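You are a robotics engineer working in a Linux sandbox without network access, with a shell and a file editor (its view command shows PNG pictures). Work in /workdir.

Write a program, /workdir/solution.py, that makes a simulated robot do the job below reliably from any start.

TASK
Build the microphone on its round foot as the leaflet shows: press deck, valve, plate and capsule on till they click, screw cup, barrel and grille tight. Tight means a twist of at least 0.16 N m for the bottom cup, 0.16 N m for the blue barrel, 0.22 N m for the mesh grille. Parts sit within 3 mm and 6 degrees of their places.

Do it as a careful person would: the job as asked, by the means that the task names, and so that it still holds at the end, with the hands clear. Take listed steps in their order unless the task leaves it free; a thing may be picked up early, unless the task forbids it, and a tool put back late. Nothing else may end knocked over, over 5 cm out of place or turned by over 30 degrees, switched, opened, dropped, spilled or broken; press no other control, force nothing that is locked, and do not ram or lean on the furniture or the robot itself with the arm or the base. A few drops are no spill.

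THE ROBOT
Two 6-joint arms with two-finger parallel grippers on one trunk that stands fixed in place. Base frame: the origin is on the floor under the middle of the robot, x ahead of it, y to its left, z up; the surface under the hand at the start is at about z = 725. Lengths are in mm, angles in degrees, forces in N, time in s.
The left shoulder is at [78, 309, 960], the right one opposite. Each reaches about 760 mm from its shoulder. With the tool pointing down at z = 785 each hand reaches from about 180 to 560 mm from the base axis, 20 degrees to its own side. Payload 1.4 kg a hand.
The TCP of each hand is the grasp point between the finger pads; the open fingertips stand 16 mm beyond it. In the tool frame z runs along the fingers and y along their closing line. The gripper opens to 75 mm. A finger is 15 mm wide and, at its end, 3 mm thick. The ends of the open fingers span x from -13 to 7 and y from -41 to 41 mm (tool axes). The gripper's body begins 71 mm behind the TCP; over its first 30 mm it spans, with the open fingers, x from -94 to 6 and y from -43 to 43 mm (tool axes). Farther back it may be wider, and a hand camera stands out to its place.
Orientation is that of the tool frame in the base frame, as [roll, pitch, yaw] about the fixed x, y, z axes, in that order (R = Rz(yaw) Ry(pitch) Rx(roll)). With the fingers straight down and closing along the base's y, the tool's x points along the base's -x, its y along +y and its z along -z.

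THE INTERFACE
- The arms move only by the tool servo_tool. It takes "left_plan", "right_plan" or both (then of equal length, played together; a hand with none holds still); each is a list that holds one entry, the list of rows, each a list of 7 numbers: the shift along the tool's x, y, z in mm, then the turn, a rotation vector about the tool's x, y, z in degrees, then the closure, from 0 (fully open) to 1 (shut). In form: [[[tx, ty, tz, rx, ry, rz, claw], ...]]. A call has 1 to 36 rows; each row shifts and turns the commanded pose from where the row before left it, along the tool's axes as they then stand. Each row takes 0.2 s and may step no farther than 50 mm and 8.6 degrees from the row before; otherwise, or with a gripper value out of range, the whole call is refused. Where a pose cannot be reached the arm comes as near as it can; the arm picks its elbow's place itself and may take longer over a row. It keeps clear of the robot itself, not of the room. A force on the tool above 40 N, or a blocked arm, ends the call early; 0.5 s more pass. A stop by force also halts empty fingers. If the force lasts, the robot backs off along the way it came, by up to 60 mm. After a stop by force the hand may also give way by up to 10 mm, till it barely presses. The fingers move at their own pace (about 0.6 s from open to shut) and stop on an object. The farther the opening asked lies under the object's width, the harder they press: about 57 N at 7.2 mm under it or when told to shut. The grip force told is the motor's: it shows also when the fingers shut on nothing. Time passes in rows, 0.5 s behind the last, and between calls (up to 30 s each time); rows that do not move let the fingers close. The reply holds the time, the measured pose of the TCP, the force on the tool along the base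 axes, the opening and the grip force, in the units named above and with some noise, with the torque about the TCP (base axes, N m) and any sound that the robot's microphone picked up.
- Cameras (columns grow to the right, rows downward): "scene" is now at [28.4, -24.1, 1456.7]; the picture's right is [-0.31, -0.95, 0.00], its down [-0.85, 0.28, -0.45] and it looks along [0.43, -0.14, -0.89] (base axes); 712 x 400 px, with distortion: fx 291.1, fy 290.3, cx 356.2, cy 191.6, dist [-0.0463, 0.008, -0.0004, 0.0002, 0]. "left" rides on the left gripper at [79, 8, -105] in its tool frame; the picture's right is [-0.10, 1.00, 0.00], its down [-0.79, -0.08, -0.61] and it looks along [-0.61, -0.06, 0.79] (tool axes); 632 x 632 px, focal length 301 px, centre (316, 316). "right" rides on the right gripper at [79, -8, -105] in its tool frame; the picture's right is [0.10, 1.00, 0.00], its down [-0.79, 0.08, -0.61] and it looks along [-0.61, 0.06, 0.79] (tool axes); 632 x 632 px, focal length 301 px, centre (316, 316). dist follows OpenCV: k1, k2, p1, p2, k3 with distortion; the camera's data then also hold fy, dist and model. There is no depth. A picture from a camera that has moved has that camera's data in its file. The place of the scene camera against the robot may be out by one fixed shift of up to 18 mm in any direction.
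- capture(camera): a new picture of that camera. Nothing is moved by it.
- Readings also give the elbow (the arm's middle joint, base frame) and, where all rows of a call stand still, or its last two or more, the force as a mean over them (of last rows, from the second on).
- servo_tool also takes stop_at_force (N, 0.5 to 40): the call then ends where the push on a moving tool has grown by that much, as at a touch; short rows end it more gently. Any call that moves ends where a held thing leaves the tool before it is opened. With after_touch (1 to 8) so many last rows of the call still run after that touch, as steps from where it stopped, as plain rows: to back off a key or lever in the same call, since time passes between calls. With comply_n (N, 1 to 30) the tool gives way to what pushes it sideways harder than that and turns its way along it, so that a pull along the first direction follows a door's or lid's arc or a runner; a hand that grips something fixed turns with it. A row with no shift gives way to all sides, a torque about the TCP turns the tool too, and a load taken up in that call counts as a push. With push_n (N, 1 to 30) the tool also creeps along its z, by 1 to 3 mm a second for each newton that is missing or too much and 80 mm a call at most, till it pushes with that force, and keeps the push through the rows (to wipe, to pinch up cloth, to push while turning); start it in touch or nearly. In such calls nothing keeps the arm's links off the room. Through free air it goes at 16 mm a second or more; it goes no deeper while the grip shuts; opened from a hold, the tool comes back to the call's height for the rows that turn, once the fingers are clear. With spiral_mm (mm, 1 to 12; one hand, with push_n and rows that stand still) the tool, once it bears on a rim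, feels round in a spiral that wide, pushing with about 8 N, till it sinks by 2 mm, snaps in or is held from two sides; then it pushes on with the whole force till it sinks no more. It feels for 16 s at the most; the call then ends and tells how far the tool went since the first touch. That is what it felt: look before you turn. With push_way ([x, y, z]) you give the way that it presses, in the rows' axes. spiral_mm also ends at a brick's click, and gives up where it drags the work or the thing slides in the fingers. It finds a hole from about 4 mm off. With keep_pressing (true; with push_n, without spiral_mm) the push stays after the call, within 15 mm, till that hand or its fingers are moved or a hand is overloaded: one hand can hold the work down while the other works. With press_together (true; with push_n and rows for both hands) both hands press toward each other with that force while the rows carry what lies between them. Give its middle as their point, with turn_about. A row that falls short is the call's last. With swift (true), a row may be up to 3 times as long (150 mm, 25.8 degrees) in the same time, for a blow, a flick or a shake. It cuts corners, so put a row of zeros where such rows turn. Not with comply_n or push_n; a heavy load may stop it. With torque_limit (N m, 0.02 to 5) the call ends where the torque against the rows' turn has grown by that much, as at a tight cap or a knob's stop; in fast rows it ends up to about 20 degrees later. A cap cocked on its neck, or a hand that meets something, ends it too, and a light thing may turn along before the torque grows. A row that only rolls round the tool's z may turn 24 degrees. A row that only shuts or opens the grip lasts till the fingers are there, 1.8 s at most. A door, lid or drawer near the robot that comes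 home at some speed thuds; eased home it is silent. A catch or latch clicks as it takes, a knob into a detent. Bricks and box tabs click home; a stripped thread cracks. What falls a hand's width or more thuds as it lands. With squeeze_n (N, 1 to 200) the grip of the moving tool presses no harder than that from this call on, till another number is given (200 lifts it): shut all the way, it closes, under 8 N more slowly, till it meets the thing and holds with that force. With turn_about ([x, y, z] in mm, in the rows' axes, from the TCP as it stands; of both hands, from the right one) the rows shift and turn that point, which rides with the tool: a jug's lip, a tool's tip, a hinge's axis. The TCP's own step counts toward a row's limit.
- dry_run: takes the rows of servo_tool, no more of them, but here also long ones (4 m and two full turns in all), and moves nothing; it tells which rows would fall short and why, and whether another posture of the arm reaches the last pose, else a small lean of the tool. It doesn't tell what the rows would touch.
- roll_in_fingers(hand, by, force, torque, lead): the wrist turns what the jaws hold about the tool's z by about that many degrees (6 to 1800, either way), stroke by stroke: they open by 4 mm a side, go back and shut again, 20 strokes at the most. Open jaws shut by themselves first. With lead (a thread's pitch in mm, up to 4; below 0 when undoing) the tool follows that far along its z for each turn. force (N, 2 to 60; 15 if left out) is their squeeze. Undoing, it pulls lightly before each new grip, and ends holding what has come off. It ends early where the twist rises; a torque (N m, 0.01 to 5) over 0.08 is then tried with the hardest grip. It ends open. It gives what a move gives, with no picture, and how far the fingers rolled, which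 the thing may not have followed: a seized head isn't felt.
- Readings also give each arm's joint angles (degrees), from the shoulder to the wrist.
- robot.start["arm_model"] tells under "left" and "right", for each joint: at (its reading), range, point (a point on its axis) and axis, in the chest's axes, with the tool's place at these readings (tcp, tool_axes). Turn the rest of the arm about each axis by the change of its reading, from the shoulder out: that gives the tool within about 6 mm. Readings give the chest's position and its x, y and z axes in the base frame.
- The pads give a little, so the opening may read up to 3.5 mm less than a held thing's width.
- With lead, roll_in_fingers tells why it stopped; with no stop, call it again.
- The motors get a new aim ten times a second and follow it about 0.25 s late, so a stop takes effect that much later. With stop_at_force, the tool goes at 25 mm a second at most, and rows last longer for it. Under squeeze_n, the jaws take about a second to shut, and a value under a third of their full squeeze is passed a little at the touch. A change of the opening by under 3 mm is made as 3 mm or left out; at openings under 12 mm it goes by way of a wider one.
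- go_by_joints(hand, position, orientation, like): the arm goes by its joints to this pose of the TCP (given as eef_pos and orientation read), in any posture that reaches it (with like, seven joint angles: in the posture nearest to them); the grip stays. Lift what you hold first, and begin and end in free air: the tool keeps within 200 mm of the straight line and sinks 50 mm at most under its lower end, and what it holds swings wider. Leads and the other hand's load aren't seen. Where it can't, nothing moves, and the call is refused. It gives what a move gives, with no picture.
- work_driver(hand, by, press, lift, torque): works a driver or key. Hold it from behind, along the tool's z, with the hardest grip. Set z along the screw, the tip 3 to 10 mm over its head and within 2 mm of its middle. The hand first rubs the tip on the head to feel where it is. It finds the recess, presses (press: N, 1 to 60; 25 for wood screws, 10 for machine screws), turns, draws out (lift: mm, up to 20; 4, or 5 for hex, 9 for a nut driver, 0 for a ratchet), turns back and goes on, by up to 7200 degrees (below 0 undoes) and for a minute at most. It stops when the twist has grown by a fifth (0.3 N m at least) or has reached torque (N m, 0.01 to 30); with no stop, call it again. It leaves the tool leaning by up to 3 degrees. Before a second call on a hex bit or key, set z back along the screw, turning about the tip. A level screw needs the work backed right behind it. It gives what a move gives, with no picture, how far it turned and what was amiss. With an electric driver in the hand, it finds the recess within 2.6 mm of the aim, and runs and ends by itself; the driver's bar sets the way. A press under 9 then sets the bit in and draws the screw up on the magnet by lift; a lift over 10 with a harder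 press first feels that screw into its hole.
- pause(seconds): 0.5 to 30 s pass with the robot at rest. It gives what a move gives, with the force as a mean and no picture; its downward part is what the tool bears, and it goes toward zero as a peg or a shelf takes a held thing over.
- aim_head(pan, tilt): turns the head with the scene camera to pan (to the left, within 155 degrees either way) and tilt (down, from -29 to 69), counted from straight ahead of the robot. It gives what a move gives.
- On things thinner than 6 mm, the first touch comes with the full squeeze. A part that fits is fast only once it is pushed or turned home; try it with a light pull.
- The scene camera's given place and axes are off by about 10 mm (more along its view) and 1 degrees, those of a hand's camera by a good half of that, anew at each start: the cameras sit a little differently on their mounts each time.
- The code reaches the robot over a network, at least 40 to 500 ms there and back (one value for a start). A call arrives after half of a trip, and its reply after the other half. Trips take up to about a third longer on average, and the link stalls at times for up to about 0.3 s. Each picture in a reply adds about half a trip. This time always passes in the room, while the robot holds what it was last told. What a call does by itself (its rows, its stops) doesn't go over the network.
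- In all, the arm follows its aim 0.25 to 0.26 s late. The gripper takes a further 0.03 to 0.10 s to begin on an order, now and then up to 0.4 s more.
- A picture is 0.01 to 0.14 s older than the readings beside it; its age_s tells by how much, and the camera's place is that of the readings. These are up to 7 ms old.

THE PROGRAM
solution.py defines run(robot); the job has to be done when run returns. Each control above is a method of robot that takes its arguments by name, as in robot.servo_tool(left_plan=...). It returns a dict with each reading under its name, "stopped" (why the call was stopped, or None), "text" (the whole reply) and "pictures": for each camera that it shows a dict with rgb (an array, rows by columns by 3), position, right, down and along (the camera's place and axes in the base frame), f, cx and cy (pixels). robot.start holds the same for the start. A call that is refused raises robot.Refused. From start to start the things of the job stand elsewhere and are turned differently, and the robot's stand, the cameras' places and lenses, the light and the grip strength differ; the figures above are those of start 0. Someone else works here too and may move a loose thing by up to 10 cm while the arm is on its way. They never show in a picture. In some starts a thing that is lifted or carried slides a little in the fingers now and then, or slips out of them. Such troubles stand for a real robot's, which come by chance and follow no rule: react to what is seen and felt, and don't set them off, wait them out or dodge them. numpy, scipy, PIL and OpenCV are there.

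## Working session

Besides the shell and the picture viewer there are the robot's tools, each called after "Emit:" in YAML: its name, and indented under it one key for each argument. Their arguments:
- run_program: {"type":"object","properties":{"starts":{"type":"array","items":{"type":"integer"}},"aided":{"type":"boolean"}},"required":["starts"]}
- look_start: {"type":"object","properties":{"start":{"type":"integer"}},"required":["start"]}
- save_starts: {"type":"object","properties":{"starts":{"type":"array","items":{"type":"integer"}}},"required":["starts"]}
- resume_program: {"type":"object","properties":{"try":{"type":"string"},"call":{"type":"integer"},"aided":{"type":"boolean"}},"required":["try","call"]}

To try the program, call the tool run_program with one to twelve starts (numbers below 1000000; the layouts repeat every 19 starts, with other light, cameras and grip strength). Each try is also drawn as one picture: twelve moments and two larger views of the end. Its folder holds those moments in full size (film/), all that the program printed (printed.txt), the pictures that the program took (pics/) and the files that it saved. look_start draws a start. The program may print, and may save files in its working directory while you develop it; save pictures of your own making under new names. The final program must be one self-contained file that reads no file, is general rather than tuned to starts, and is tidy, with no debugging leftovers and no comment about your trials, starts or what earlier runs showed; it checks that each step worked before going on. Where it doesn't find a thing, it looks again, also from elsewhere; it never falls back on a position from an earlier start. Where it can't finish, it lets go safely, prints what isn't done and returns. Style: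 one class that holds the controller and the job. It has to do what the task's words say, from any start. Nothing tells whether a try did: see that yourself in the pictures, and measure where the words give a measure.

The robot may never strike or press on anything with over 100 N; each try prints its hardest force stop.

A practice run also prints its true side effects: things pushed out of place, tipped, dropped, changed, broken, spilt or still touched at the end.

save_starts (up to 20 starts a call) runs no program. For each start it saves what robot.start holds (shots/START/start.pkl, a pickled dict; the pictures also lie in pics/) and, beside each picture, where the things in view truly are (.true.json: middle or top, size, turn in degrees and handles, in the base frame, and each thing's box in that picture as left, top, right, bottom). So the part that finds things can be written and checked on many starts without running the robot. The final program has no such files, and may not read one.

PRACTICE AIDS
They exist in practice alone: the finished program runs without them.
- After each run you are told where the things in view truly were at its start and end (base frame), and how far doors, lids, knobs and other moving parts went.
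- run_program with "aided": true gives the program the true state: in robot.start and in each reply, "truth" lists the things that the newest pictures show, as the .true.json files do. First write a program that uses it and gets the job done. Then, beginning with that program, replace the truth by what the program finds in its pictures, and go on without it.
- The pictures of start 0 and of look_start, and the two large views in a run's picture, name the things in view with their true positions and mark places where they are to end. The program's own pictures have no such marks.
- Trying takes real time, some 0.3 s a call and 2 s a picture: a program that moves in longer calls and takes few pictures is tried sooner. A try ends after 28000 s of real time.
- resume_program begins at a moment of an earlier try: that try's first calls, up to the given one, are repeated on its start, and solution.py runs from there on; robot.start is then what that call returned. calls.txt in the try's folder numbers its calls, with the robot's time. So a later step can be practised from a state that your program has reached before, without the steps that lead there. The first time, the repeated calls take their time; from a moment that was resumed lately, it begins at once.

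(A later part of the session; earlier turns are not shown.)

```bash
cd /workdir; ls; wc -l src/*.py; cat src/a_geo.py src/b_solid.py src/c_parts.py
```

```text
dev
pics
runs
shots
solution.py
src
start0
  207 src/a_geo.py
  111 src/b_solid.py
  116 src/c_parts.py
  146 src/d_vision.py
  205 src/m_est.py
  191 src/n_move.py
  120 src/o_plan.py
  253 src/p_hand.py
   53 src/r_job.py
 1402 total
"""Builds the valve microphone on its round foot, as the leaflet shows.

The hand cameras find the parts by fitting edge models of them. The same fits feed a Kalman filter
that learns how far the arms and cameras truly are from their readings. Grasps and paths are
searched against the same models. Lengths are in mm, angles in degrees, forces in N.
"""
from functools import lru_cache
from types import SimpleNamespace as Record

import cv2
import numpy as np
from scipy.spatial import ConvexHull
from scipy.spatial.transform import Rotation

HANDS = ("left", "right")
OTHER = {"left": "right", "right": "left"}
UP = np.array([0.0, 0.0, 1.0])
DOWN = np.diag([-1.0, 1.0, -1.0])
RAD = np.pi / 180
TABLE_Z = 725.0


# ---------------------------------------------------------------- geometry

def length(v):
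    return np.linalg.norm(v, axis=-1)


def unit(v):
    return v / (length(v)[..., None] + 1e-12)


def skew(v):
    return np.array([[0, -v[2], v[1]], [v[2], 0, -v[0]], [-v[1], v[0], 0]])


def turn(axis, degrees):
    K = skew(np.eye(3)["xyz".index(axis)] if isinstance(axis, str) else unit(axis))
    angle = np.asarray(degrees, float)[..., None, None] * RAD
    return np.eye(3) + np.sin(angle) * K + (1 - np.cos(angle)) * (K @ K)


def frame(R=np.eye(3), p=(0, 0, 0)):
    T = np.zeros(np.broadcast_shapes(np.shape(R)[:-2], np.shape(p)[:-1]) + (4, 4))
    T[..., :3, :3], T[..., :3, 3], T[..., 3, 3] = R, p, 1
    return T


def rise(height):
    return frame(p=np.multiply.outer(height, UP))


def spin(degrees):
    return frame(turn("z", degrees))


def inv(T):
    back = np.swapaxes(T[..., :3, :3], -1, -2)
    return frame(back, -(back @ T[..., :3, 3:])[..., 0])


def apply(T, points):
    if np.ndim(points) == 1:
        return T[..., :3, :3] @ points + T[..., :3, 3]
    return points @ np.swapaxes(T[..., :3, :3], -1, -2) + T[..., None, :3, 3]


def nudge(x):
    """The pose change given by a shift and a rotation vector."""
    return frame(cv2.Rodrigues(np.array(x[3:6], float))[0], x[:3])


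def gap(T0, T1):
    """The shift and rotation vector, in base axes, that lead from T0 to T1."""
    return np.r_[T1[:3, 3] - T0[:3, 3], Rotation.from_matrix(T1[:3, :3] @ T0[:3, :3].T).as_rotvec()]


def blend(T0, T1, share):
    d = np.multiply.outer(share, gap(T0, T1))
    return frame(Rotation.from_rotvec(d[..., 3:]).as_matrix() @ T0[:3, :3], T0[:3, 3] + d[..., :3])


def adjoint(T):
    """Takes a small motion given in the frame T to the outer frame."""
    R = T[:3, :3]
    return np.block([[R, skew(T[:3, 3]) @ R], [np.zeros((3, 3)), R]])


def lean(a, b=UP):
    return np.degrees(np.arccos(np.clip((unit(a) * unit(b)).sum(-1), -1, 1)))


def swing(a, b):
    """The smallest rotation that takes direction a to direction b."""
    return turn(np.cross(a, b) + [1e-9, 0, 0], lean(a, b))


def heading(v):
    return np.degrees(np.arctan2(v[..., 1], v[..., 0]))


def spread(shift, angle):
    """A pose covariance from the standard deviations of its shifts and angles."""
    return np.diag(np.r_[np.broadcast_to(shift, 3), np.broadcast_to(angle, 3) * RAD] ** 2)


# ---------------------------------------------------------------- the arms

SHOULDERS = {"left": np.array([60.0, 300, 960]), "right": np.array([60.0, -300, 960])}
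LINKS = np.array([(0, 0, 0), (20, 0, 0), (0, 0, 264), (245, 0, 60), (74, 0, 0), (0, 0, 0)], float)
AXES = "zyyyzx"
FLANGE = frame(turn("y", 90), (166.3, 0, -44))
LIMITS = np.array([(-140, -88, -88, -88, -88, -118), (140, 118, 85, 88, 88, 118)], float)
FRICTION = np.array([0.36, 0.88, 0.78, 0.5, 0.52, 0.5])
JERKINESS = np.array([0.9, 1.2, 1.8, 0, 0, 0])
STIFFNESS = np.array([80, 80, 80, 10, 10, 10]) * 1000 * RAD
DRIFT = spread(0.4, 0.1)
MOUNTS = {"left": nudge(np.r_[79, 8, -105, np.radians([-28.43, -31.37, 91.83])]),
          "right": nudge(np.r_[79, -8, -105, np.radians([-30.58, -27.78, 81.13])])}


def link_frames(hand, q):
    """The frames of the six links and of the tool."""
    frames = [frame(p=SHOULDERS[hand])]
    for i, axis in enumerate(AXES):
        frames.append(frames[-1] @ frame(turn(axis, q[..., i]), LINKS[i]))
    return frames[1:] + [frames[-1] @ FLANGE]


def forward(hand, q):
    return link_frames(hand, q)[-1]


def inverse(hand, T):
    """The joint angles for a tool pose; NaN where it is out of reach."""
    W = T @ inv(FLANGE)
    wrist = W[..., :3, 3] - SHOULDERS[hand]
    R = turn("z", -heading(wrist)) @ W[..., :3, :3]
    pitch = np.arctan2(-R[..., 2, 0], R[..., 0, 0])
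    out = length(wrist[..., :2]) - LINKS[1, 0] - LINKS[4, 0] * np.cos(pitch)
    up = wrist[..., 2] + LINKS[4, 0] * np.sin(pitch)
    upper, fore = length(LINKS[2:4])
    bend = (out ** 2 + up ** 2 - upper ** 2 - fore ** 2) / (2 * upper * fore)
    bend = np.arccos(np.where(np.abs(bend) < 1, bend, np.nan))
    shoulder = np.arctan2(out, up) - np.arctan2(fore * np.sin(bend), upper + fore * np.cos(bend))
    elbow = bend - np.arctan2(LINKS[3, 0], LINKS[3, 2])
    return np.degrees(np.stack([heading(wrist) * RAD, shoulder, elbow, pitch - shoulder - elbow,
                                np.arcsin(np.clip(R[..., 1, 0], -1, 1)),
                                np.arctan2(-R[..., 1, 2], R[..., 1, 1])], -1))


def twists(hand, q):
    """The tool's motion about the base origin for one radian of each joint, joint by joint."""
    frames = link_frames(hand, q)
    axes = np.stack([T[..., :3, "xyz".index(a)] for T, a in zip(frames, AXES)], -2)
    points = np.stack([T[..., :3, 3] for T in frames[:6]], -2)
    return np.concatenate([np.cross(points, axes), axes], -1)


def joint_torques(hand, q, point, force):
    """The torques, in N mm, with which the joints exert a force at a point given in tool axes."""
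    moment = np.cross(apply(forward(hand, q), np.asarray(point, float)), force)
    wrench = np.concatenate(np.broadcast_arrays(force, moment), -1)
    return (twists(hand, q) @ wrench[..., None])[..., 0]


def sag_levers(hand, q):
    """The lever of the hand's own weight about each joint, in units of 100 mm."""
    return joint_torques(hand, q, (-35, 0, -90), -UP) / 100


def joint_room(q):
    """How many degrees the joints are from their nearest limit."""
    return np.nan_to_num(np.minimum(q - LIMITS[0], LIMITS[1] - q).min(-1), nan=-90)


def tool_pose(hand, point, yaw=0, tilt=0):
    """A tool pose that is yawed from the line to the shoulder, then tilted forward from straight down."""
    away = heading(np.asarray(point, float) - SHOULDERS[hand])
    return frame(turn("z", away + yaw) @ turn("y", -np.asarray(tilt)) @ DOWN, point)


def fill(corners, step):
    """Postures along straight joint moves between the corners."""
    pieces = [np.linspace(a, b, int(np.abs(b - a).max() / step) + 2)[1:] for a, b in zip(corners, corners[1:])]
    return np.vstack([corners[0], *pieces])


def paced(hand, path, step):
    """One posture of a path for each row: about a step apart, with a soft start and stop."""
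    moves = length(np.diff(forward(hand, path)[:, :3, 3], axis=0))
    turns = np.diff(path, axis=0) @ [[1, 0, 0], [0, 1, 0], [0, 1, 0], [0, 1, 0], [0, 0, 1], [-1, 0, 0]]
    effort = np.maximum(np.maximum(moves / step, length(turns) / 7.5), np.abs(np.diff(path, axis=0)).max(1) / 9)
    gone = np.cumsum(np.r_[0, effort + 1e-6])
    speeds = np.r_[0.5, np.ones(int(gone[-1])), 0.5, 0.2]
    return np.c_[[np.interp(np.cumsum(speeds) / speeds.sum() * gone[-1], gone, joint) for joint in path.T]].T


REST = {hand: inverse(hand, tool_pose(hand, (300, SHOULDERS[hand][1] * 1.25, 960), tilt=5)) for hand in HANDS}
ARMS_APART = 35
WORK_ROOM = 105
STROKE = 150
PITCH = 1.5
FOOT_WEIGHT = 13
PECKS = [(0, 0, 0), (0, 0, 0), (1.5, 0, 0), (-1.5, 0, 0), (0, 1.5, 0), (0, -1.5, 0)]
SURVEY = [(370, 270, 0), (530, 230, 15), (480, 50, 15), (340, 90, 0)]


# ---------------------------------------------------------------- solid models

CELL = 0.25


def lathe(profile, pose=np.eye(4), clear=False):
    """A turned body. Its profile lists radius, height and how well a crease there shows."""
    corners = np.array([(*v, 1)[:3] for v in profile], float)
    steps = np.roll(corners[:, :2], -1, 0) - corners[:, :2]
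    normals = unit(steps[:, ::-1] * [1, -1])
    rings, sides = [], []
    for k, corner in enumerate(corners):
        if corner[0] > 0:
            n = int(np.clip(corner[0] * 4, 12, 140))
            angles = (np.arange(n) + 0.37 * k) * 2 * np.pi / n
            rings.append(np.c_[angles, np.tile([*corner, *normals[k - 1], *normals[k]], (n, 1))])
        if normals[k, 0] > 0.05:
            n = max(1, int(length(steps[k]) / 1.6))
            along = np.outer((np.arange(n) + 0.5) / n, steps[k])
            sides.append(np.c_[corner[:2] + along, np.tile(normals[k], (n, 1))])
    radius, low, high = corners[:, 0].max(), corners[:, 1].min(), corners[:, 1].max()
    inside = np.zeros((int((high - low + 16) / CELL), int((radius + 8) / CELL)), np.uint8)
    polygon = np.round((corners[:, :2] - [0, low - 8]) / CELL * 16 - 8).astype(np.int32)
    cv2.fillPoly(inside, [polygon], 1, shift=4)
    field = (cv2.distanceTransform(1 - inside, cv2.DIST_L2, 5) - cv2.distanceTransform(inside, cv2.DIST_L2, 5))
    return Record(planes=None, pose=pose, back=inv(pose), rings=np.vstack(rings), sides=np.vstack(sides),
                  field=(field + inside) * CELL, low=low - 8, clear=clear, shows=True,
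                  middle=apply(pose, UP * (low + high) / 2), radius=np.hypot(radius, (high - low) / 2))


def convex(corners, crease=1.0, shows=True, step=1.6):
    """The convex body spanned by the corners. One that doesn't show only hides what lies behind it."""
    corners = np.array(corners, float)
    hull = ConvexHull(corners)
    edges = []
    for i, j in ((i, j) for i, near in enumerate(hull.neighbors) for j in near if i < j):
        a, b = corners[np.intersect1d(hull.simplices[i], hull.simplices[j])]
        angle, n = lean(hull.equations[i, :3], hull.equations[j, :3]), max(1, int(length(b - a) / step))
        if angle > 0.5:
            points = a + np.outer((np.arange(n) + 0.5) / n, b - a)
            edges.append(np.c_[points, np.tile([*unit(b - a), i, j, crease * (angle > 30)], (n, 1))])
    middle = (corners.min(0) + corners.max(0)) / 2
    return Record(planes=hull.equations, edges=np.vstack(edges), clear=False, shows=shows,
                  middle=middle, radius=length(corners - middle).max())


def box(xs, ys, zs, **options):
    return convex([(x, y, z) for x in xs for y in ys for z in zs], **options)


def body_distance(body, points):
    """The distance of points from a body, below zero inside it."""
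    if body.planes is not None:
        return (points @ body.planes[:, :3].T + body.planes[:, 3]).max(-1)
    local = points @ body.back[:3, :3].T + body.back[:3, 3]
    row, column = (local[..., 2] - body.low) / CELL, np.hypot(local[..., 0], local[..., 1]) / CELL
    i, j = np.clip(row, 0, len(body.field) - 1), np.minimum(column, body.field.shape[1] - 1)
    return body.field[i.astype(int), j.astype(int)] + np.hypot(row - i, column - j) * CELL


def body_edges(body, eye):
    """The points, directions and weights of the creases and contours that a body turns to the eye."""
    if body.planes is not None:
        facing = body.planes[:, :3] @ eye + body.planes[:, 3] > 0
        first, second = facing[body.edges[:, 6:8].astype(int)].T
        return body.edges[:, :3], body.edges[:, 3:6], np.where(first != second, 1, first * body.edges[:, 8])
    x, y, height = apply(body.back, eye)
    angle, r, z, crease, r0, z0, r1, z1 = body.rings.T
    c, s = np.cos(angle), np.sin(angle)
    out = x * c + y * s - r
    first, second = r0 * out + z0 * (height - z) > 0, r1 * out + z1 * (height - z) > 0
    edges = [np.c_[r * c, r * s, z, -s, c, 0 * s, np.where(first != second, 1, first * crease)]]
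    r, z, nr, nz = body.sides.T
    grazing = (nr * r + nz * (z - height)) / (nr * np.hypot(x, y) + 1e-9)
    for side in (-1, 1):
        angle = np.arctan2(y, x) + side * np.arccos(np.clip(grazing, -1, 1))
        c, s = np.cos(angle), np.sin(angle)
        edges.append(np.c_[r * c, r * s, z, -nz * c, -nz * s, nr, np.abs(grazing) < 1])
    edges = np.vstack(edges)
    return apply(body.pose, edges[:, :3]), edges[:, 3:6] @ body.pose[:3, :3].T, edges[:, 6]


def hidden(shape, points, eye):
    """Which points the bodies of a shape hide from the eye."""
    rays, result = unit(eye - points), np.zeros(len(points), bool)
    for body in shape:
        nearest = ((body.middle - points) * rays).sum(1)
        chord = body.radius ** 2 - ((points + nearest[:, None] * rays - body.middle) ** 2).sum(1)
        k = np.flatnonzero((chord > 0) & (nearest > -body.radius) & ~result)
        if body.clear or not len(k):
            continue
        if body.planes is not None:
            slope = rays[k] @ body.planes[:, :3].T + 1e-9
            meet = -(points[k] @ body.planes[:, :3].T + body.planes[:, 3] + 0.15) / slope
            leave = np.minimum(np.where(slope > 0, meet, np.inf).min(1), length(eye - points[k]))
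            result[k] = np.where(slope < 0, meet, 0).max(1).clip(0) < leave
        else:
            enter, leave = (nearest[k] - np.sqrt(chord[k])).clip(0), nearest[k] + np.sqrt(chord[k])
            ahead = enter[:, None] + np.outer(leave - enter, np.linspace(0.06, 1, 40) ** 1.6)
            result[k] = body_distance(body, points[k, None] + ahead[..., None] * rays[k, None]).min(1) < -0.2
    return result


def outline(shape, eye):
    """The edges of a shape that can be seen from the eye."""
    points, directions, weights = map(np.concatenate, zip(*(body_edges(b, eye) for b in shape if b.shows)))
    k = np.flatnonzero(weights > 0)
    k = k[~hidden(shape, points[k], eye)]
    return points[k], directions[k], weights[k]


# ---------------------------------------------------------------- the things of the job

ROUND = ("foot", "cup", "transformer", "valve", "barrel", "plate", "ring", "grille", "windscreen")

SHAPES = {
    "board": [box((-150, 150), (-340, 340), (11.9, 12), crease=0, step=6),
              box((-150, 150), (-340, 340), (0, 11.9), shows=False, step=60)],
    "foot": [lathe([(0, 0), (60, 0), (62, 2, 0), (62, 7, .5), (52.3, 14.3, .3), (8, 19.7, .2), (8, 34.8, .2),
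                    (12.6, 34.8), (12.6, 40.4), (4.6, 40.4, .3), (4.6, 47.5, .3), (3.5, 49), (0, 49)])],
    "cup": [lathe([(0, 0), (16, 0), (23.5, 5.3), (23.5, 18), (19.8, 18, .5), (19.8, 27, .3), (19.3, 28),
                   (15.4, 28), (14.7, 27, .3), (14.7, 18), (0, 18)])],
    "transformer": [lathe([(0, 0), (13.2, 0), (13.9, .8, 0), (13.9, 12.1), (13.9, 18.3), (13.9, 21, .3),
                           (13, 22, .5), (0, 22)])],
    "deck": [lathe([(0, 0), (19.4, 0), (19.4, 15.3), (0, 15.3)]),
             lathe([(5.3, 15.3), (9, 15.3), (9, 22.3), (5.8, 22.3)], frame(p=(0, -8, 0))),
             *(box((s * 10.2, s * 15.2), (4.2, 12.4), (15.3, 29.5), crease=.5) for s in (-1, 1))],
    "valve": [lathe([(0, 5.1), (8.9, 5.1), (8.9, 34.2, 0), (6.2, 37.5, 0), (1.6, 39.4, 0), (1.2, 42, 0), (0, 42)],
                    clear=True),
              lathe([(0, 10), (7.4, 10), (7.4, 10.9), (4.5, 10.9, .3), (4.5, 27.3, .3), (7.4, 27.3), (7.4, 28.2),
                     (0, 28.2)])],
    "card": [box((-12, 12), (-.8, .8), (0, 60)), box((-5, 5), (-4, 4), (18, 26), crease=.5)],
    "barrel": [lathe([(21.5, 0), (23.5, 0), (23.5, 3.1), (23.5, 5.2), (23.5, 84), (23.5, 86), (23.5, 90.5),
                      (20.5, 90.5), (19.7, 108), (16.7, 108), (16.7, 100), (21.5, 88)])],
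    "plate": [lathe([(0, 0), (15.1, 0), (15.1, 5.6), (19.4, 5.6), (19.4, 14.5), (2.7, 14.5), (2.7, 21.5, .5),
                     (2, 23, .5), (0, 23)])],
    "capsule": [lathe([(3.4, 0), (8.8, 0), (8.8, 10.6), (3.4, 10.6)]),
                lathe([(0, -5), (14.9, -5), (14.9, 5), (0, 5)], frame(turn("x", 90), (0, 0, 25)))],
    "ring": [lathe([(22, 0), (24.4, 0), (24.9, .6, 0), (24.9, 8.4, .3), (24.4, 9, .5), (22, 9, .5),
                    (21.3, 8.4, .3), (21.3, .6, 0)])],
    "grille": [lathe([(21.6, 0), (23.5, 0), (23.5, 12.4), (23.2, 52.4), (23.5, 56), (20.9, 59.9, 0),
                      (13.9, 64.2, 0), (6, 65.7, 0), (0, 66), (0, 12.7), (21.6, 12.7)])],
    "windscreen": [lathe([(23, 0), (30, 0), (30, 47, 0), (27.8, 53.8), (0, 53.8), (0, 45), (23, 45)])],
}


def part(width, grips, slant, on=None, seat=(0, 0, 0), entry=0, over=0, joint="drop", push=4, squeeze=200, thread=0, twist=0.3):
    """How a part is handled.

    grips: height on its axis and tool z of the pinch, best first. slant: the most that the tool may stand
    off its axis. seat: its place in the frame of the part that it goes on. entry, over: how far above the
    seat it first meets the work, and is clear of it. push: the force that takes it home."""
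    return Record(**locals())


PARTS = {
    "foot": part(25.2, [(37.6, 3)], 50),
    "cup": part(47, [(12, 8), (13, 10.5)], 0, "foot", (0, 0, 40.4), 8.6, 9, "screw", thread=4.6),
    "transformer": part(27.8, [(17, 11), (19, 11), (12, 8)], 40, "cup", (0, 0, 18), 10, 10),
    "deck": part(38.8, [(8.5, 9.5), (10.5, 10.5), (11.5, 11.5)], 25, "cup", (0, 0, 28), 12, 12, "click", 31),
    "valve": part(17.8, [(26, 6), (24, 10), (24, 11.7)], 70, "deck", (0, -8, 15.3), 7, 15, "click", 25, 30),
    "card": part(1.6, [(54, 8)], 20, "deck", (0, 8.3, 15.3), 14.2, 42),
    "barrel": part(47, [(76, 2), (66, 2), (54, 2)], 0, "cup", (0, 0, 18), 25.3, 86, "screw", thread=4.6),
    "plate": part(38.8, [(11.5, 11.5), (12.5, 12.5), (10, 9)], 15, "barrel", (0, 0, 102.4), 5.6, 6, "click", 31),
    "capsule": part(29.8, [(25, 7), (25, 11.5), (25, 13.5)], 90, "plate", (0, 0, 14.5), 8.5, 9, "click", 31),
    "ring": part(49.8, [(5.5, 12), (7, 12.5), (8, 13)], 25, "barrel", (0, 0, 90.5), 26.4, 67),
    "grille": part(47, [(30, 3), (40, 3)], 0, "barrel", (0, 0, 99.5), 17.4, 58, "screw", thread=4.6, twist=0.35),
    "windscreen": part(60, [(24, 3), (34, 3)], 20, "grille", (0, 0, 21), 36, 45, "drop", 8, 15),
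}

# Sections of a finger: tool z, far and near tool x, thickness.
FINGER = [(16, -5.95, 5.95, 2.76), (-11.1, -26.2, 6.2, 7.5), (-45, -47.3, 7.1, 21.1)]


@lru_cache(maxsize=64)
def gripper(width):
    """The fingers at an opening, and what else of the hand can hide things."""
    bodies = [convex([(x, side * (width / 2 + y), z) for z, far, near, thick in FINGER[k:k + 2]
                      for x, y in ((far, 0), (near, 0), (near, thick), (far, thick / 3))], crease=0)
              for side in (-1, 1) for k in (0, 1)]
    for body in bodies:
        body.edges = body.edges[(np.abs(body.edges[:, 5]) > 0.1) | (body.edges[:, 2] > 15)]
    roots = [box((-80, 10), (s * width / 2, s * (width / 2 + 26)), (-72, -44), shows=False) for s in (-1, 1)]
    return bodies + roots + [box((-94, 10), (-48, 48), (-200, -54), shows=False)]


# Balls that cover a finger (x, y from its pad, z, radius) and the rest of the hand, camera included.
FINGER_BALLS = np.array([(x, r, z, r) for z, far, r in ((14.6, -5.5, 1.4), (9, -9, 2), (2, -14, 2.6), (-8, -20, 3.6),
                                                        (-22, -29, 6), (-38, -42, 9), (-56, -78, 12))
                         for x in np.linspace(far, 6.5 - r, 3 + (z < -50))])
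HAND_BALLS = np.array([*((x, y, -86, 18) for x in (-78, -44, -10) for y in (-28, 0, 28)),
                       *((x, 0, -64, 9) for x in (-72, -48, -24, -2)),
                       (-44, 0, -120, 35), (-44, 0, -166, 42), (84, 0, -111, 21), (50, 0, -128, 9), (15, 0, -143, 9)])
ARM_BALLS = [(1, (0, 0, 130), 45), (2, (0, 0, 0), 55), (2, (80, 0, 55), 42), (2, (160, 0, 60), 40),
             (3, (0, 0, 0), 42), (3, (70, 0, 60), 42)]

# What stands around the board: the robot's own platform and mast, the leaflet, and the clutter on both sides.
SURROUNDINGS = [box((-200, 178), (-420, 420), (600, 895)), box((-60, 50), (-45, 45), (895, 1500)),
                box((745, 900), (-400, 400), (600, 1050)), box((330, 760), (350, 700), (600, 800)),
                box((330, 760), (-700, -392), (600, 756))]


def model(shape):
    """A shape with points spread over its surface and a ball that holds it."""
    points = []
    for body in shape:
        if body.planes is None:
            angle, r, z = body.rings[:, :3].T
            points.append(apply(body.pose, np.c_[r * np.cos(angle), r * np.sin(angle), z]))
            points += [apply(body.pose @ spin(a), np.insert(body.sides[::3, :2], 1, 0, 1)) for a in range(0, 360, 45)]
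        else:
            points.append(body.edges[:, :3])
    points = np.vstack(points)
    middle = (points.min(0) + points.max(0)) / 2
    return Record(shape=shape, middle=middle, radius=length(points - middle).max(), height=points[:, 2].max(),
                  skin=points[np.unique(np.round(points / 6), axis=0, return_index=True)[1]])


def shape_distance(shape, points, limit):
    """The distances of points from a shape, as far as they are under the limit."""
    result = np.full(points.shape[:-1], float(limit))
    for body in shape:
        near = ((points - body.middle) ** 2).sum(-1) < (body.radius + limit) ** 2
        result[near] = np.minimum(result[near], body_distance(body, points[near]))
    return result
```

```bash
cd /workdir; cat src/d_vision.py src/m_est.py
```

```text
# ---------------------------------------------------------------- matching models to pictures

def make_view(rgb, focal, centre):
    smooth = cv2.GaussianBlur(rgb.astype(np.float32), (0, 0), 0.7)
    gx, gy = cv2.Scharr(smooth, -1, 1, 0) / 32, cv2.Scharr(smooth, -1, 0, 1) / 32
    grain = np.percentile(length(gx[::5, ::5]), 30)
    return Record(rgb=rgb, focal=focal, centre=centre, gx=gx, gy=gy, floor=max(3, 4 * grain) ** 2, maps=None)


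def blueness(rgb):
    red, _, blue = np.moveaxis(rgb.astype(np.float32), -1, 0)
    return (blue - red) / (blue + red + 30)


def blue_view(view, shrink):
    """A smaller copy of a view that shows only where the board's blue ends."""
    blue = cv2.blur(blueness(view.rgb), (3, 3))
    blue = (blue / np.median(np.r_[blue[blue > 0.03], 0.2])).clip(0.15, 0.6) * 160
    grey = cv2.resize(blue.astype(np.float32), None, fx=1 / shrink, fy=1 / shrink, interpolation=cv2.INTER_AREA)
    small = make_view(np.dstack([grey] * 3), view.focal / shrink, (view.centre + 0.5) / shrink - 0.5)
    small.floor = 150
    return Record(**{**vars(view), **vars(small)})


def project(view, points):
    return view.centre + view.focal * points[..., :2] / np.maximum(points[..., 2:], 1)


def in_picture(view, points):
    return (points[..., 2] > 30) & (np.abs(project(view, points) - view.centre) < view.centre - 5).all(-1)


def edge_normals(points, directions):
    along = unit(directions[..., :2] * points[..., 2:] - points[..., :2] * directions[..., 2:])
    return along[..., ::-1] * [-1, 1]


def edge_maps(view):
    """For each of eight directions, how much more edge there is at a pixel than around it."""
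    if view.maps is None:
        xx, xy, yy = ((a * b).sum(2) for a, b in ((view.gx, view.gx), (view.gx, view.gy), (view.gy, view.gy)))
        maps = []
        for angle in np.arange(8) * np.pi / 8:
            c, s = np.float32(np.cos(angle)), np.float32(np.sin(angle))
            across = c * c * xx + 2 * c * s * xy + s * s * yy
            strength = across / (across + np.float32(1.5 * view.floor) + 6 * (xx + yy - across))
            maps.append(cv2.GaussianBlur(strength, (0, 0), 1.2) - cv2.blur(strength, (17, 17)))
        view.maps = np.array(maps)
    return view.maps


def map_scores(view, pixels, normals):
    maps = edge_maps(view)
    way = np.round(np.arctan2(normals[..., 1], normals[..., 0]) * 8 / np.pi).astype(int) % 8
    u, v = np.moveaxis(np.clip(pixels + 0.5, 0, 2 * view.centre).astype(int), -1, 0)
    return maps[way, v, u]


def edge_marks(view, pixels, normals, reach):
    """The offsets and strengths of the clearest picture edges along each normal."""
    offsets = np.arange(-reach, reach + 0.1, 0.5)
    at = (pixels[:, None] + offsets[:, None] * normals[:, None]).astype(np.float32)
    gx, gy = (cv2.remap(g, at, None, cv2.INTER_CUBIC) for g in (view.gx, view.gy))
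    nx, ny = normals[:, None, :1], normals[:, None, 1:]
    across, along = length(gx * nx + gy * ny).astype(np.float32), length(gy * nx - gx * ny)[:, 1:-1]
    before, peak, after = across[:, :-2], across[:, 1:-1], across[:, 2:]
    strength = peak ** 2 / (peak ** 2 + view.floor + 4 * along ** 2) * ((peak >= before) & (peak > after))
    strength *= np.sqrt(peak / (cv2.dilate(across, np.ones((1, 13), np.uint8))[:, 1:-1] + 1e-6))
    offsets = offsets[1:-1] + (0.25 * (before - after) / np.minimum(before - 2 * peak + after, -1e-6)).clip(-1, 1)
    best = np.argsort(-strength, 1)[:, :4]
    return np.take_along_axis(offsets, best, 1), np.take_along_axis(strength, best, 1)


def visible_edges(view, shape, pose, blockers):
    """The outline of a shape at a pose in the camera's frame, less what the blockers hide."""
    points, directions, weights = outline(shape, inv(pose)[:3, 3])
    k = np.flatnonzero(in_picture(view, apply(pose, points)))
    for other, other_pose in blockers:
        back = inv(other_pose)
        k = k[~hidden(other, apply(back @ pose, points[k]), back[:3, 3])]
    return points[k], directions[k], weights[k]


def pixel_slopes(view, pose, points, normals):
    """How far the points' pixels move along the normals for a small motion of their shape."""
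    seen = apply(pose, points)
    slopes = view.focal / seen[:, 2:] * np.c_[normals, -(normals * seen[:, :2]).sum(1) / seen[:, 2]] @ pose[:3, :3]
    return np.c_[slopes, np.cross(points, slopes)]


def coarse_shift(view, pose, prior, points, directions, weights):
    """The likeliest motion of a shape that moves its whole outline onto the picture's edges."""
    slopes = pixel_slopes(view, pose, np.tile(points.mean(0), (2, 1)), np.eye(2))
    doubt = slopes @ prior @ slopes.T + np.eye(2)
    reach = min(int(3.5 * np.sqrt(doubt.diagonal().max())), 45)
    shifts = np.mgrid[-reach:reach + 1, -reach:reach + 1].reshape(2, -1).T
    k = slice(None, None, len(points) // 120 + 1)
    seen = apply(pose, points[k])
    normals = edge_normals(seen, directions[k] @ pose[:3, :3].T)
    scores = map_scores(view, project(view, seen) + shifts[:, None], normals) @ weights[k] / weights[k].sum()
    scores -= 0.004 * (shifts @ np.linalg.inv(doubt) * shifts).sum(1)
    return prior @ slopes.T @ np.linalg.solve(doubt, shifts[scores.argmax()])


def match(view, shape, pose, prior, blockers=(), blurs=(2.5, 1.5, 1.0, 0.8)):
    """Fits a shape near a pose in the camera's frame; None if too little of it is in view."""
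    points, directions, weights = visible_edges(view, shape, pose, blockers)
    if weights.sum() < 15:
        return None
    x, firmness = coarse_shift(view, pose, prior, points, directions, weights), np.linalg.inv(prior)
    for stage, blur in enumerate(blurs):
        moved = pose @ nudge(x)
        if stage % 2 == 0:
            points, directions, weights = visible_edges(view, shape, moved, blockers)
            if weights.sum() < 15:
                return None
        seen = apply(moved, points)
        normals = edge_normals(seen, directions @ moved[:3, :3].T)
        offsets, strengths = edge_marks(view, project(view, seen), normals, int(2.5 * blur + 2))
        slopes, start = pixel_slopes(view, moved, points, normals), x
        trust = weights * np.minimum(1, 80 / seen[:, 2]) / (0.5 * blur) ** 2
        for _ in range(4):
            misses = offsets - (slopes @ (x - start))[:, None]
            pulls = strengths * np.exp(-0.5 * (misses / blur) ** 2)
            share = trust / (pulls.sum(1) + 0.12)
            information = slopes.T * (share * pulls.sum(1)) @ slopes
            x = x + np.linalg.solve(information + firmness, slopes.T @ (share * (pulls * misses).sum(1)) - firmness @ x)
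    return Record(x=x, information=information, score=pulls.max(1) @ weights / weights.sum(),
                  size=weights.sum(), surprise=x @ firmness @ x)


def model_doubt(pose, points):
    """The covariance that flaws of the model and the lens leave in a fit of these points."""
    middle, eye = points.mean(0), inv(pose)[:3, 3]
    distance, extent = length(eye - middle), np.sqrt(points.var(0).sum())
    flaw = 0.1 + distance / 2000
    to_shape = adjoint(frame(swing(UP, eye - middle), middle))
    return to_shape @ spread(flaw * np.array([1, 1, distance / extent]), 1.5 * flaw / extent / RAD) @ to_shape.T


def level_spread(pose, middle, shift, angle):
    """A covariance given along the base axes about a point of a thing, in the thing's own frame."""
    to_shape = adjoint(frame(pose[:3, :3].T, middle))
    return to_shape @ spread(shift, angle) @ to_shape.T


class MicrophoneBuilder:
    """The controller of both arms, and the job."""

    def __init__(self, robot):
        self.robot = robot
        self.arms = {hand: Record(slot=30 * k, errors=np.zeros((5, 6)), q=None, way=np.zeros(6),
                                  closure=0.0, held=None, load=0.0, load_point=(0, 0, 0), in_step=False)
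                     for k, hand in enumerate(HANDS)}
        self.fitted, self.clicked = [], False
        self.start_filter()
        self.read(robot.start)
        for arm in self.arms.values():
            arm.aim = arm.q

    # ------------------------------------------------------------ where the arms and things truly are

    def start_filter(self):
        """Each arm's errors: its base, joint zeros, joint sag, camera mount and what changes with the posture.

        Together they leave the TCP near its reading over the table; the left arm fixes the base frame."""
        sigmas = []
        for free in (0.001, 1):
            sigmas += [25, 25, 15, *(RAD * np.array([0.7, 0.7, free])), 0.6 * free, 0.7, 0.9, 2.8, 2.3, 2.3,
                       0.001, 0.05, 0.1, 0.5, 0.5, 0.3, 5, 5, 5, *[0.65 * RAD] * 3, *np.sqrt(DRIFT.diagonal())]
        self.things, self.cov = {}, np.diag(np.square(sigmas))
        for hand, sigma in zip(HANDS, ([0.5, 0.5, 3.5], [4.5, 7, 3.5])):
            T = tool_pose(hand, (400, SHOULDERS[hand][1] / 2, 785))
            rows = (adjoint(inv(frame(p=T[:3, 3]))) @ self.tool_rows(hand, inverse(hand, T)))[:3]
            self.correct(rows, np.diag(np.power(sigma, -2.0)), np.zeros(3))

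    def read(self, reply):
        self.reply = reply
        self.clicked |= "click" in reply.get("text", "")
        for hand, arm in self.arms.items():
            T = frame(Rotation.from_euler("xyz", reply[hand + "_orientation"], degrees=True).as_matrix(),
                      reply[hand + "_eef_pos"])
            q = inverse(hand, T)
            if arm.q is not None:
                self.fade_drift(hand, np.exp(-np.abs(q - arm.q).max() / 15))
            arm.q, arm.width, arm.force = q, reply[hand + "_gripper_width"], np.array(reply[hand + "_force"])

    def fade_drift(self, hand, kept):
        arm = self.arms[hand]
        k = slice(arm.slot + 24, arm.slot + 30)
        arm.errors[4] *= kept
        self.cov[k] *= kept
        self.cov[:, k] *= kept
        self.cov[k, k] += (1 - kept ** 2) * DRIFT

    def base(self, hand):
        return frame(p=SHOULDERS[hand]) @ nudge(self.arms[hand].errors[0]) @ frame(p=-SHOULDERS[hand])

    def bent(self, hand, q):
        """By how much the links stand off the joint readings."""
        arm = self.arms[hand]
        return arm.errors[1] + arm.errors[2] * sag_levers(hand, q) * (1 + max(arm.load, 0) / 10)

    def tool(self, hand, q=None):
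        q = self.arms[hand].q if q is None else q
        return self.base(hand) @ forward(hand, q + self.bent(hand, q)) @ nudge(self.arms[hand].errors[4])

    def joints_for(self, hand, T):
        """The joint readings at which the tool truly has the pose T."""
        errors = self.arms[hand].errors
        q = inverse(hand, inv(self.base(hand)) @ T @ inv(nudge(errors[4])))
        return q - self.bent(hand, q - errors[1])

    def pose(self, name):
        if name in HANDS:
            return self.tool(name)
        thing = self.things[name]
        return self.pose(thing.holder) @ thing.pose if thing.holder else thing.pose

    def middle(self, name):
        return apply(self.pose(name), self.things[name].middle)

    def camera(self, view):
        return self.tool(view.hand, view.q[view.hand]) @ MOUNTS[view.hand] @ nudge(self.arms[view.hand].errors[3])

    def tool_rows(self, hand, q):
        """How the tool's true pose depends on the filter's state."""
        rows, k = np.zeros((6, len(self.cov))), self.arms[hand].slot
        joints = twists(hand, q + self.bent(hand, q)).T * RAD
        rows[:, k:k + 18] = np.hstack([adjoint(frame(p=SHOULDERS[hand])), joints, joints * sag_levers(hand, q)])
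        rows[:, k + 24:k + 30] = adjoint(self.tool(hand, q))
        return rows

    def pose_rows(self, name, q):
        """How the pose of a thing or hand depends on the filter's state."""
        if name in HANDS:
            return self.tool_rows(name, q[name])
        thing = self.things[name]
        rows = self.pose_rows(thing.holder, q) if thing.holder else np.zeros((6, len(self.cov)))
        rows[:, thing.slot:thing.slot + 6] += adjoint(self.pose(name))
        return rows

    def set_thing(self, name, pose, covariance, holder=None):
        """Starts the estimate of a thing afresh, in the frame of what holds it: a hand, the foot or nothing."""
        if name not in self.things:
            self.things[name] = Record(slot=len(self.cov), **vars(model(SHAPES[name])))
            self.cov = np.pad(self.cov, (0, 6))
        thing = self.things[name]
        thing.pose, thing.holder, thing.lost = pose, holder, False
        self.cov[thing.slot:thing.slot + 6] = self.cov[:, thing.slot:thing.slot + 6] = 0
        self.add_doubt(name, covariance)

    def add_doubt(self, name, covariance):
        k = slice(self.things[name].slot, self.things[name].slot + 6)
        counts = np.array([1, 1, 1, 1, 1, name not in ROUND])
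        self.cov[k, k] += covariance * np.outer(counts, counts)

    def correct(self, rows, information, pull):
        """A Kalman update, in information form, from a measurement of the rows."""
        shared = self.cov @ rows.T
        gain = shared @ np.linalg.inv(np.eye(len(rows)) + information @ rows @ shared)
        step = gain @ pull
        self.cov -= gain @ information @ shared.T
        self.cov = (self.cov + self.cov.T) / 2
        for arm in self.arms.values():
            arm.errors += step[arm.slot:arm.slot + 30].reshape(5, 6)
        for thing in self.things.values():
            thing.pose = thing.pose @ nudge(step[thing.slot:thing.slot + 6])

    # ------------------------------------------------------------ looking

    def view_of(self, hand, picture):
        view = make_view(picture["rgb"], picture["f"], np.array([picture["cx"], picture["cy"]]) - 0.5)
        view.hand, view.q = hand, {h: arm.q for h, arm in self.arms.items()}
        view.grippers = {h: gripper(arm.width) for h, arm in self.arms.items()}
        return view

    def photograph(self, hand):
        return self.view_of(hand, self.robot.capture(camera=hand)["pictures"][hand])

    def blockers(self, view, name):
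        """All that may stand in front of a thing, with poses in the camera's frame."""
        back = inv(self.camera(view))
        return ([(view.grippers[h], back @ self.tool(h, view.q[h])) for h in HANDS if h != name]
                + [(t.shape, back @ self.pose(n)) for n, t in self.things.items()
                   if n not in (name, "board") and not t.lost])

    def observe(self, view, name, least=0.3):
        """Matches a thing, or the camera's own fingers, and learns from a good match.

        Gives True for a good match, False for a bad one, and None if the thing is out of view."""
        camera, k = self.camera(view), self.arms[view.hand].slot
        rows = self.pose_rows(name, view.q) - self.pose_rows(view.hand, view.q)
        rows[:, k + 18:k + 24] -= adjoint(camera)
        if name in HANDS:
            shape, pose = view.grippers[name], self.tool(name, view.q[name])
        else:
            shape, pose = self.things[name].shape, self.pose(name)
        rows, seen = adjoint(inv(pose)) @ rows, inv(camera) @ pose
        blockers = self.blockers(view, name)
        points = visible_edges(view, shape, seen, blockers)[0]
        if len(points) < 20:
            return None
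        floor = model_doubt(seen, points)
        prior = rows @ self.cov @ rows.T + floor
        found = view.last = match(view, shape, seen, prior, blockers)
        if found is None:
            return None
        if found.score < least or found.surprise > 25:
            return False
        soften = np.linalg.inv(np.eye(6) + found.information @ floor)
        self.correct(rows, soften @ found.information, soften @ (found.information + np.linalg.inv(prior)) @ found.x)
        return True

    def revisit(self, view):
        """Makes an earlier picture usable: what changes with the posture is unknown for it."""
        self.fade_drift(view.hand, 0)
        return view

    def pixels_of(self, view, points):
        """The pixels of points given in the base frame, and whether the camera sees them past its own hand."""
        back = inv(self.camera(view))
        seen, own = apply(back, points), back @ self.tool(view.hand, view.q[view.hand])
        free = in_picture(view, seen)
        free[free] = ~hidden(view.grippers[view.hand], apply(inv(own), seen[free]), inv(own)[:3, 3])
        return np.clip(project(view, seen) + 0.5, 0, 2 * view.centre).astype(int), free

    def find_board(self, views):
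        """Finds the blue board, whose long edges give the first calibration of both arms."""
        grid = np.stack(np.meshgrid(np.arange(200, 850, 5), np.arange(-550, 500, 5), TABLE_Z, indexing="ij"), -1)
        votes = np.zeros(grid.shape[:2])
        for view in views:
            pixels, free = self.pixels_of(view, grid.reshape(-1, 3))
            votes += (np.tanh(blueness(view.rgb)[pixels[:, 1], pixels[:, 0]] / 0.07) * free).reshape(votes.shape)
        fits = cv2.blur(np.tanh(votes), (136, 60), borderType=cv2.BORDER_CONSTANT)
        if fits.max() < 0.4:
            return False
        pose = frame(p=grid.reshape(-1, 3)[fits.argmax()])
        for shrink in (4, 2, 1):
            self.start_filter()
            self.set_thing("board", pose, spread([15, 15, 0], [0, 0, 1.5]))
            for view in views:
                if shrink == 4:
                    self.observe(self.revisit(view), view.hand)
                self.observe(self.revisit(blue_view(view, shrink)), "board")
            pose = self.things["board"].pose
        for view in views:
            self.observe(self.revisit(view), view.hand)
        return True
```

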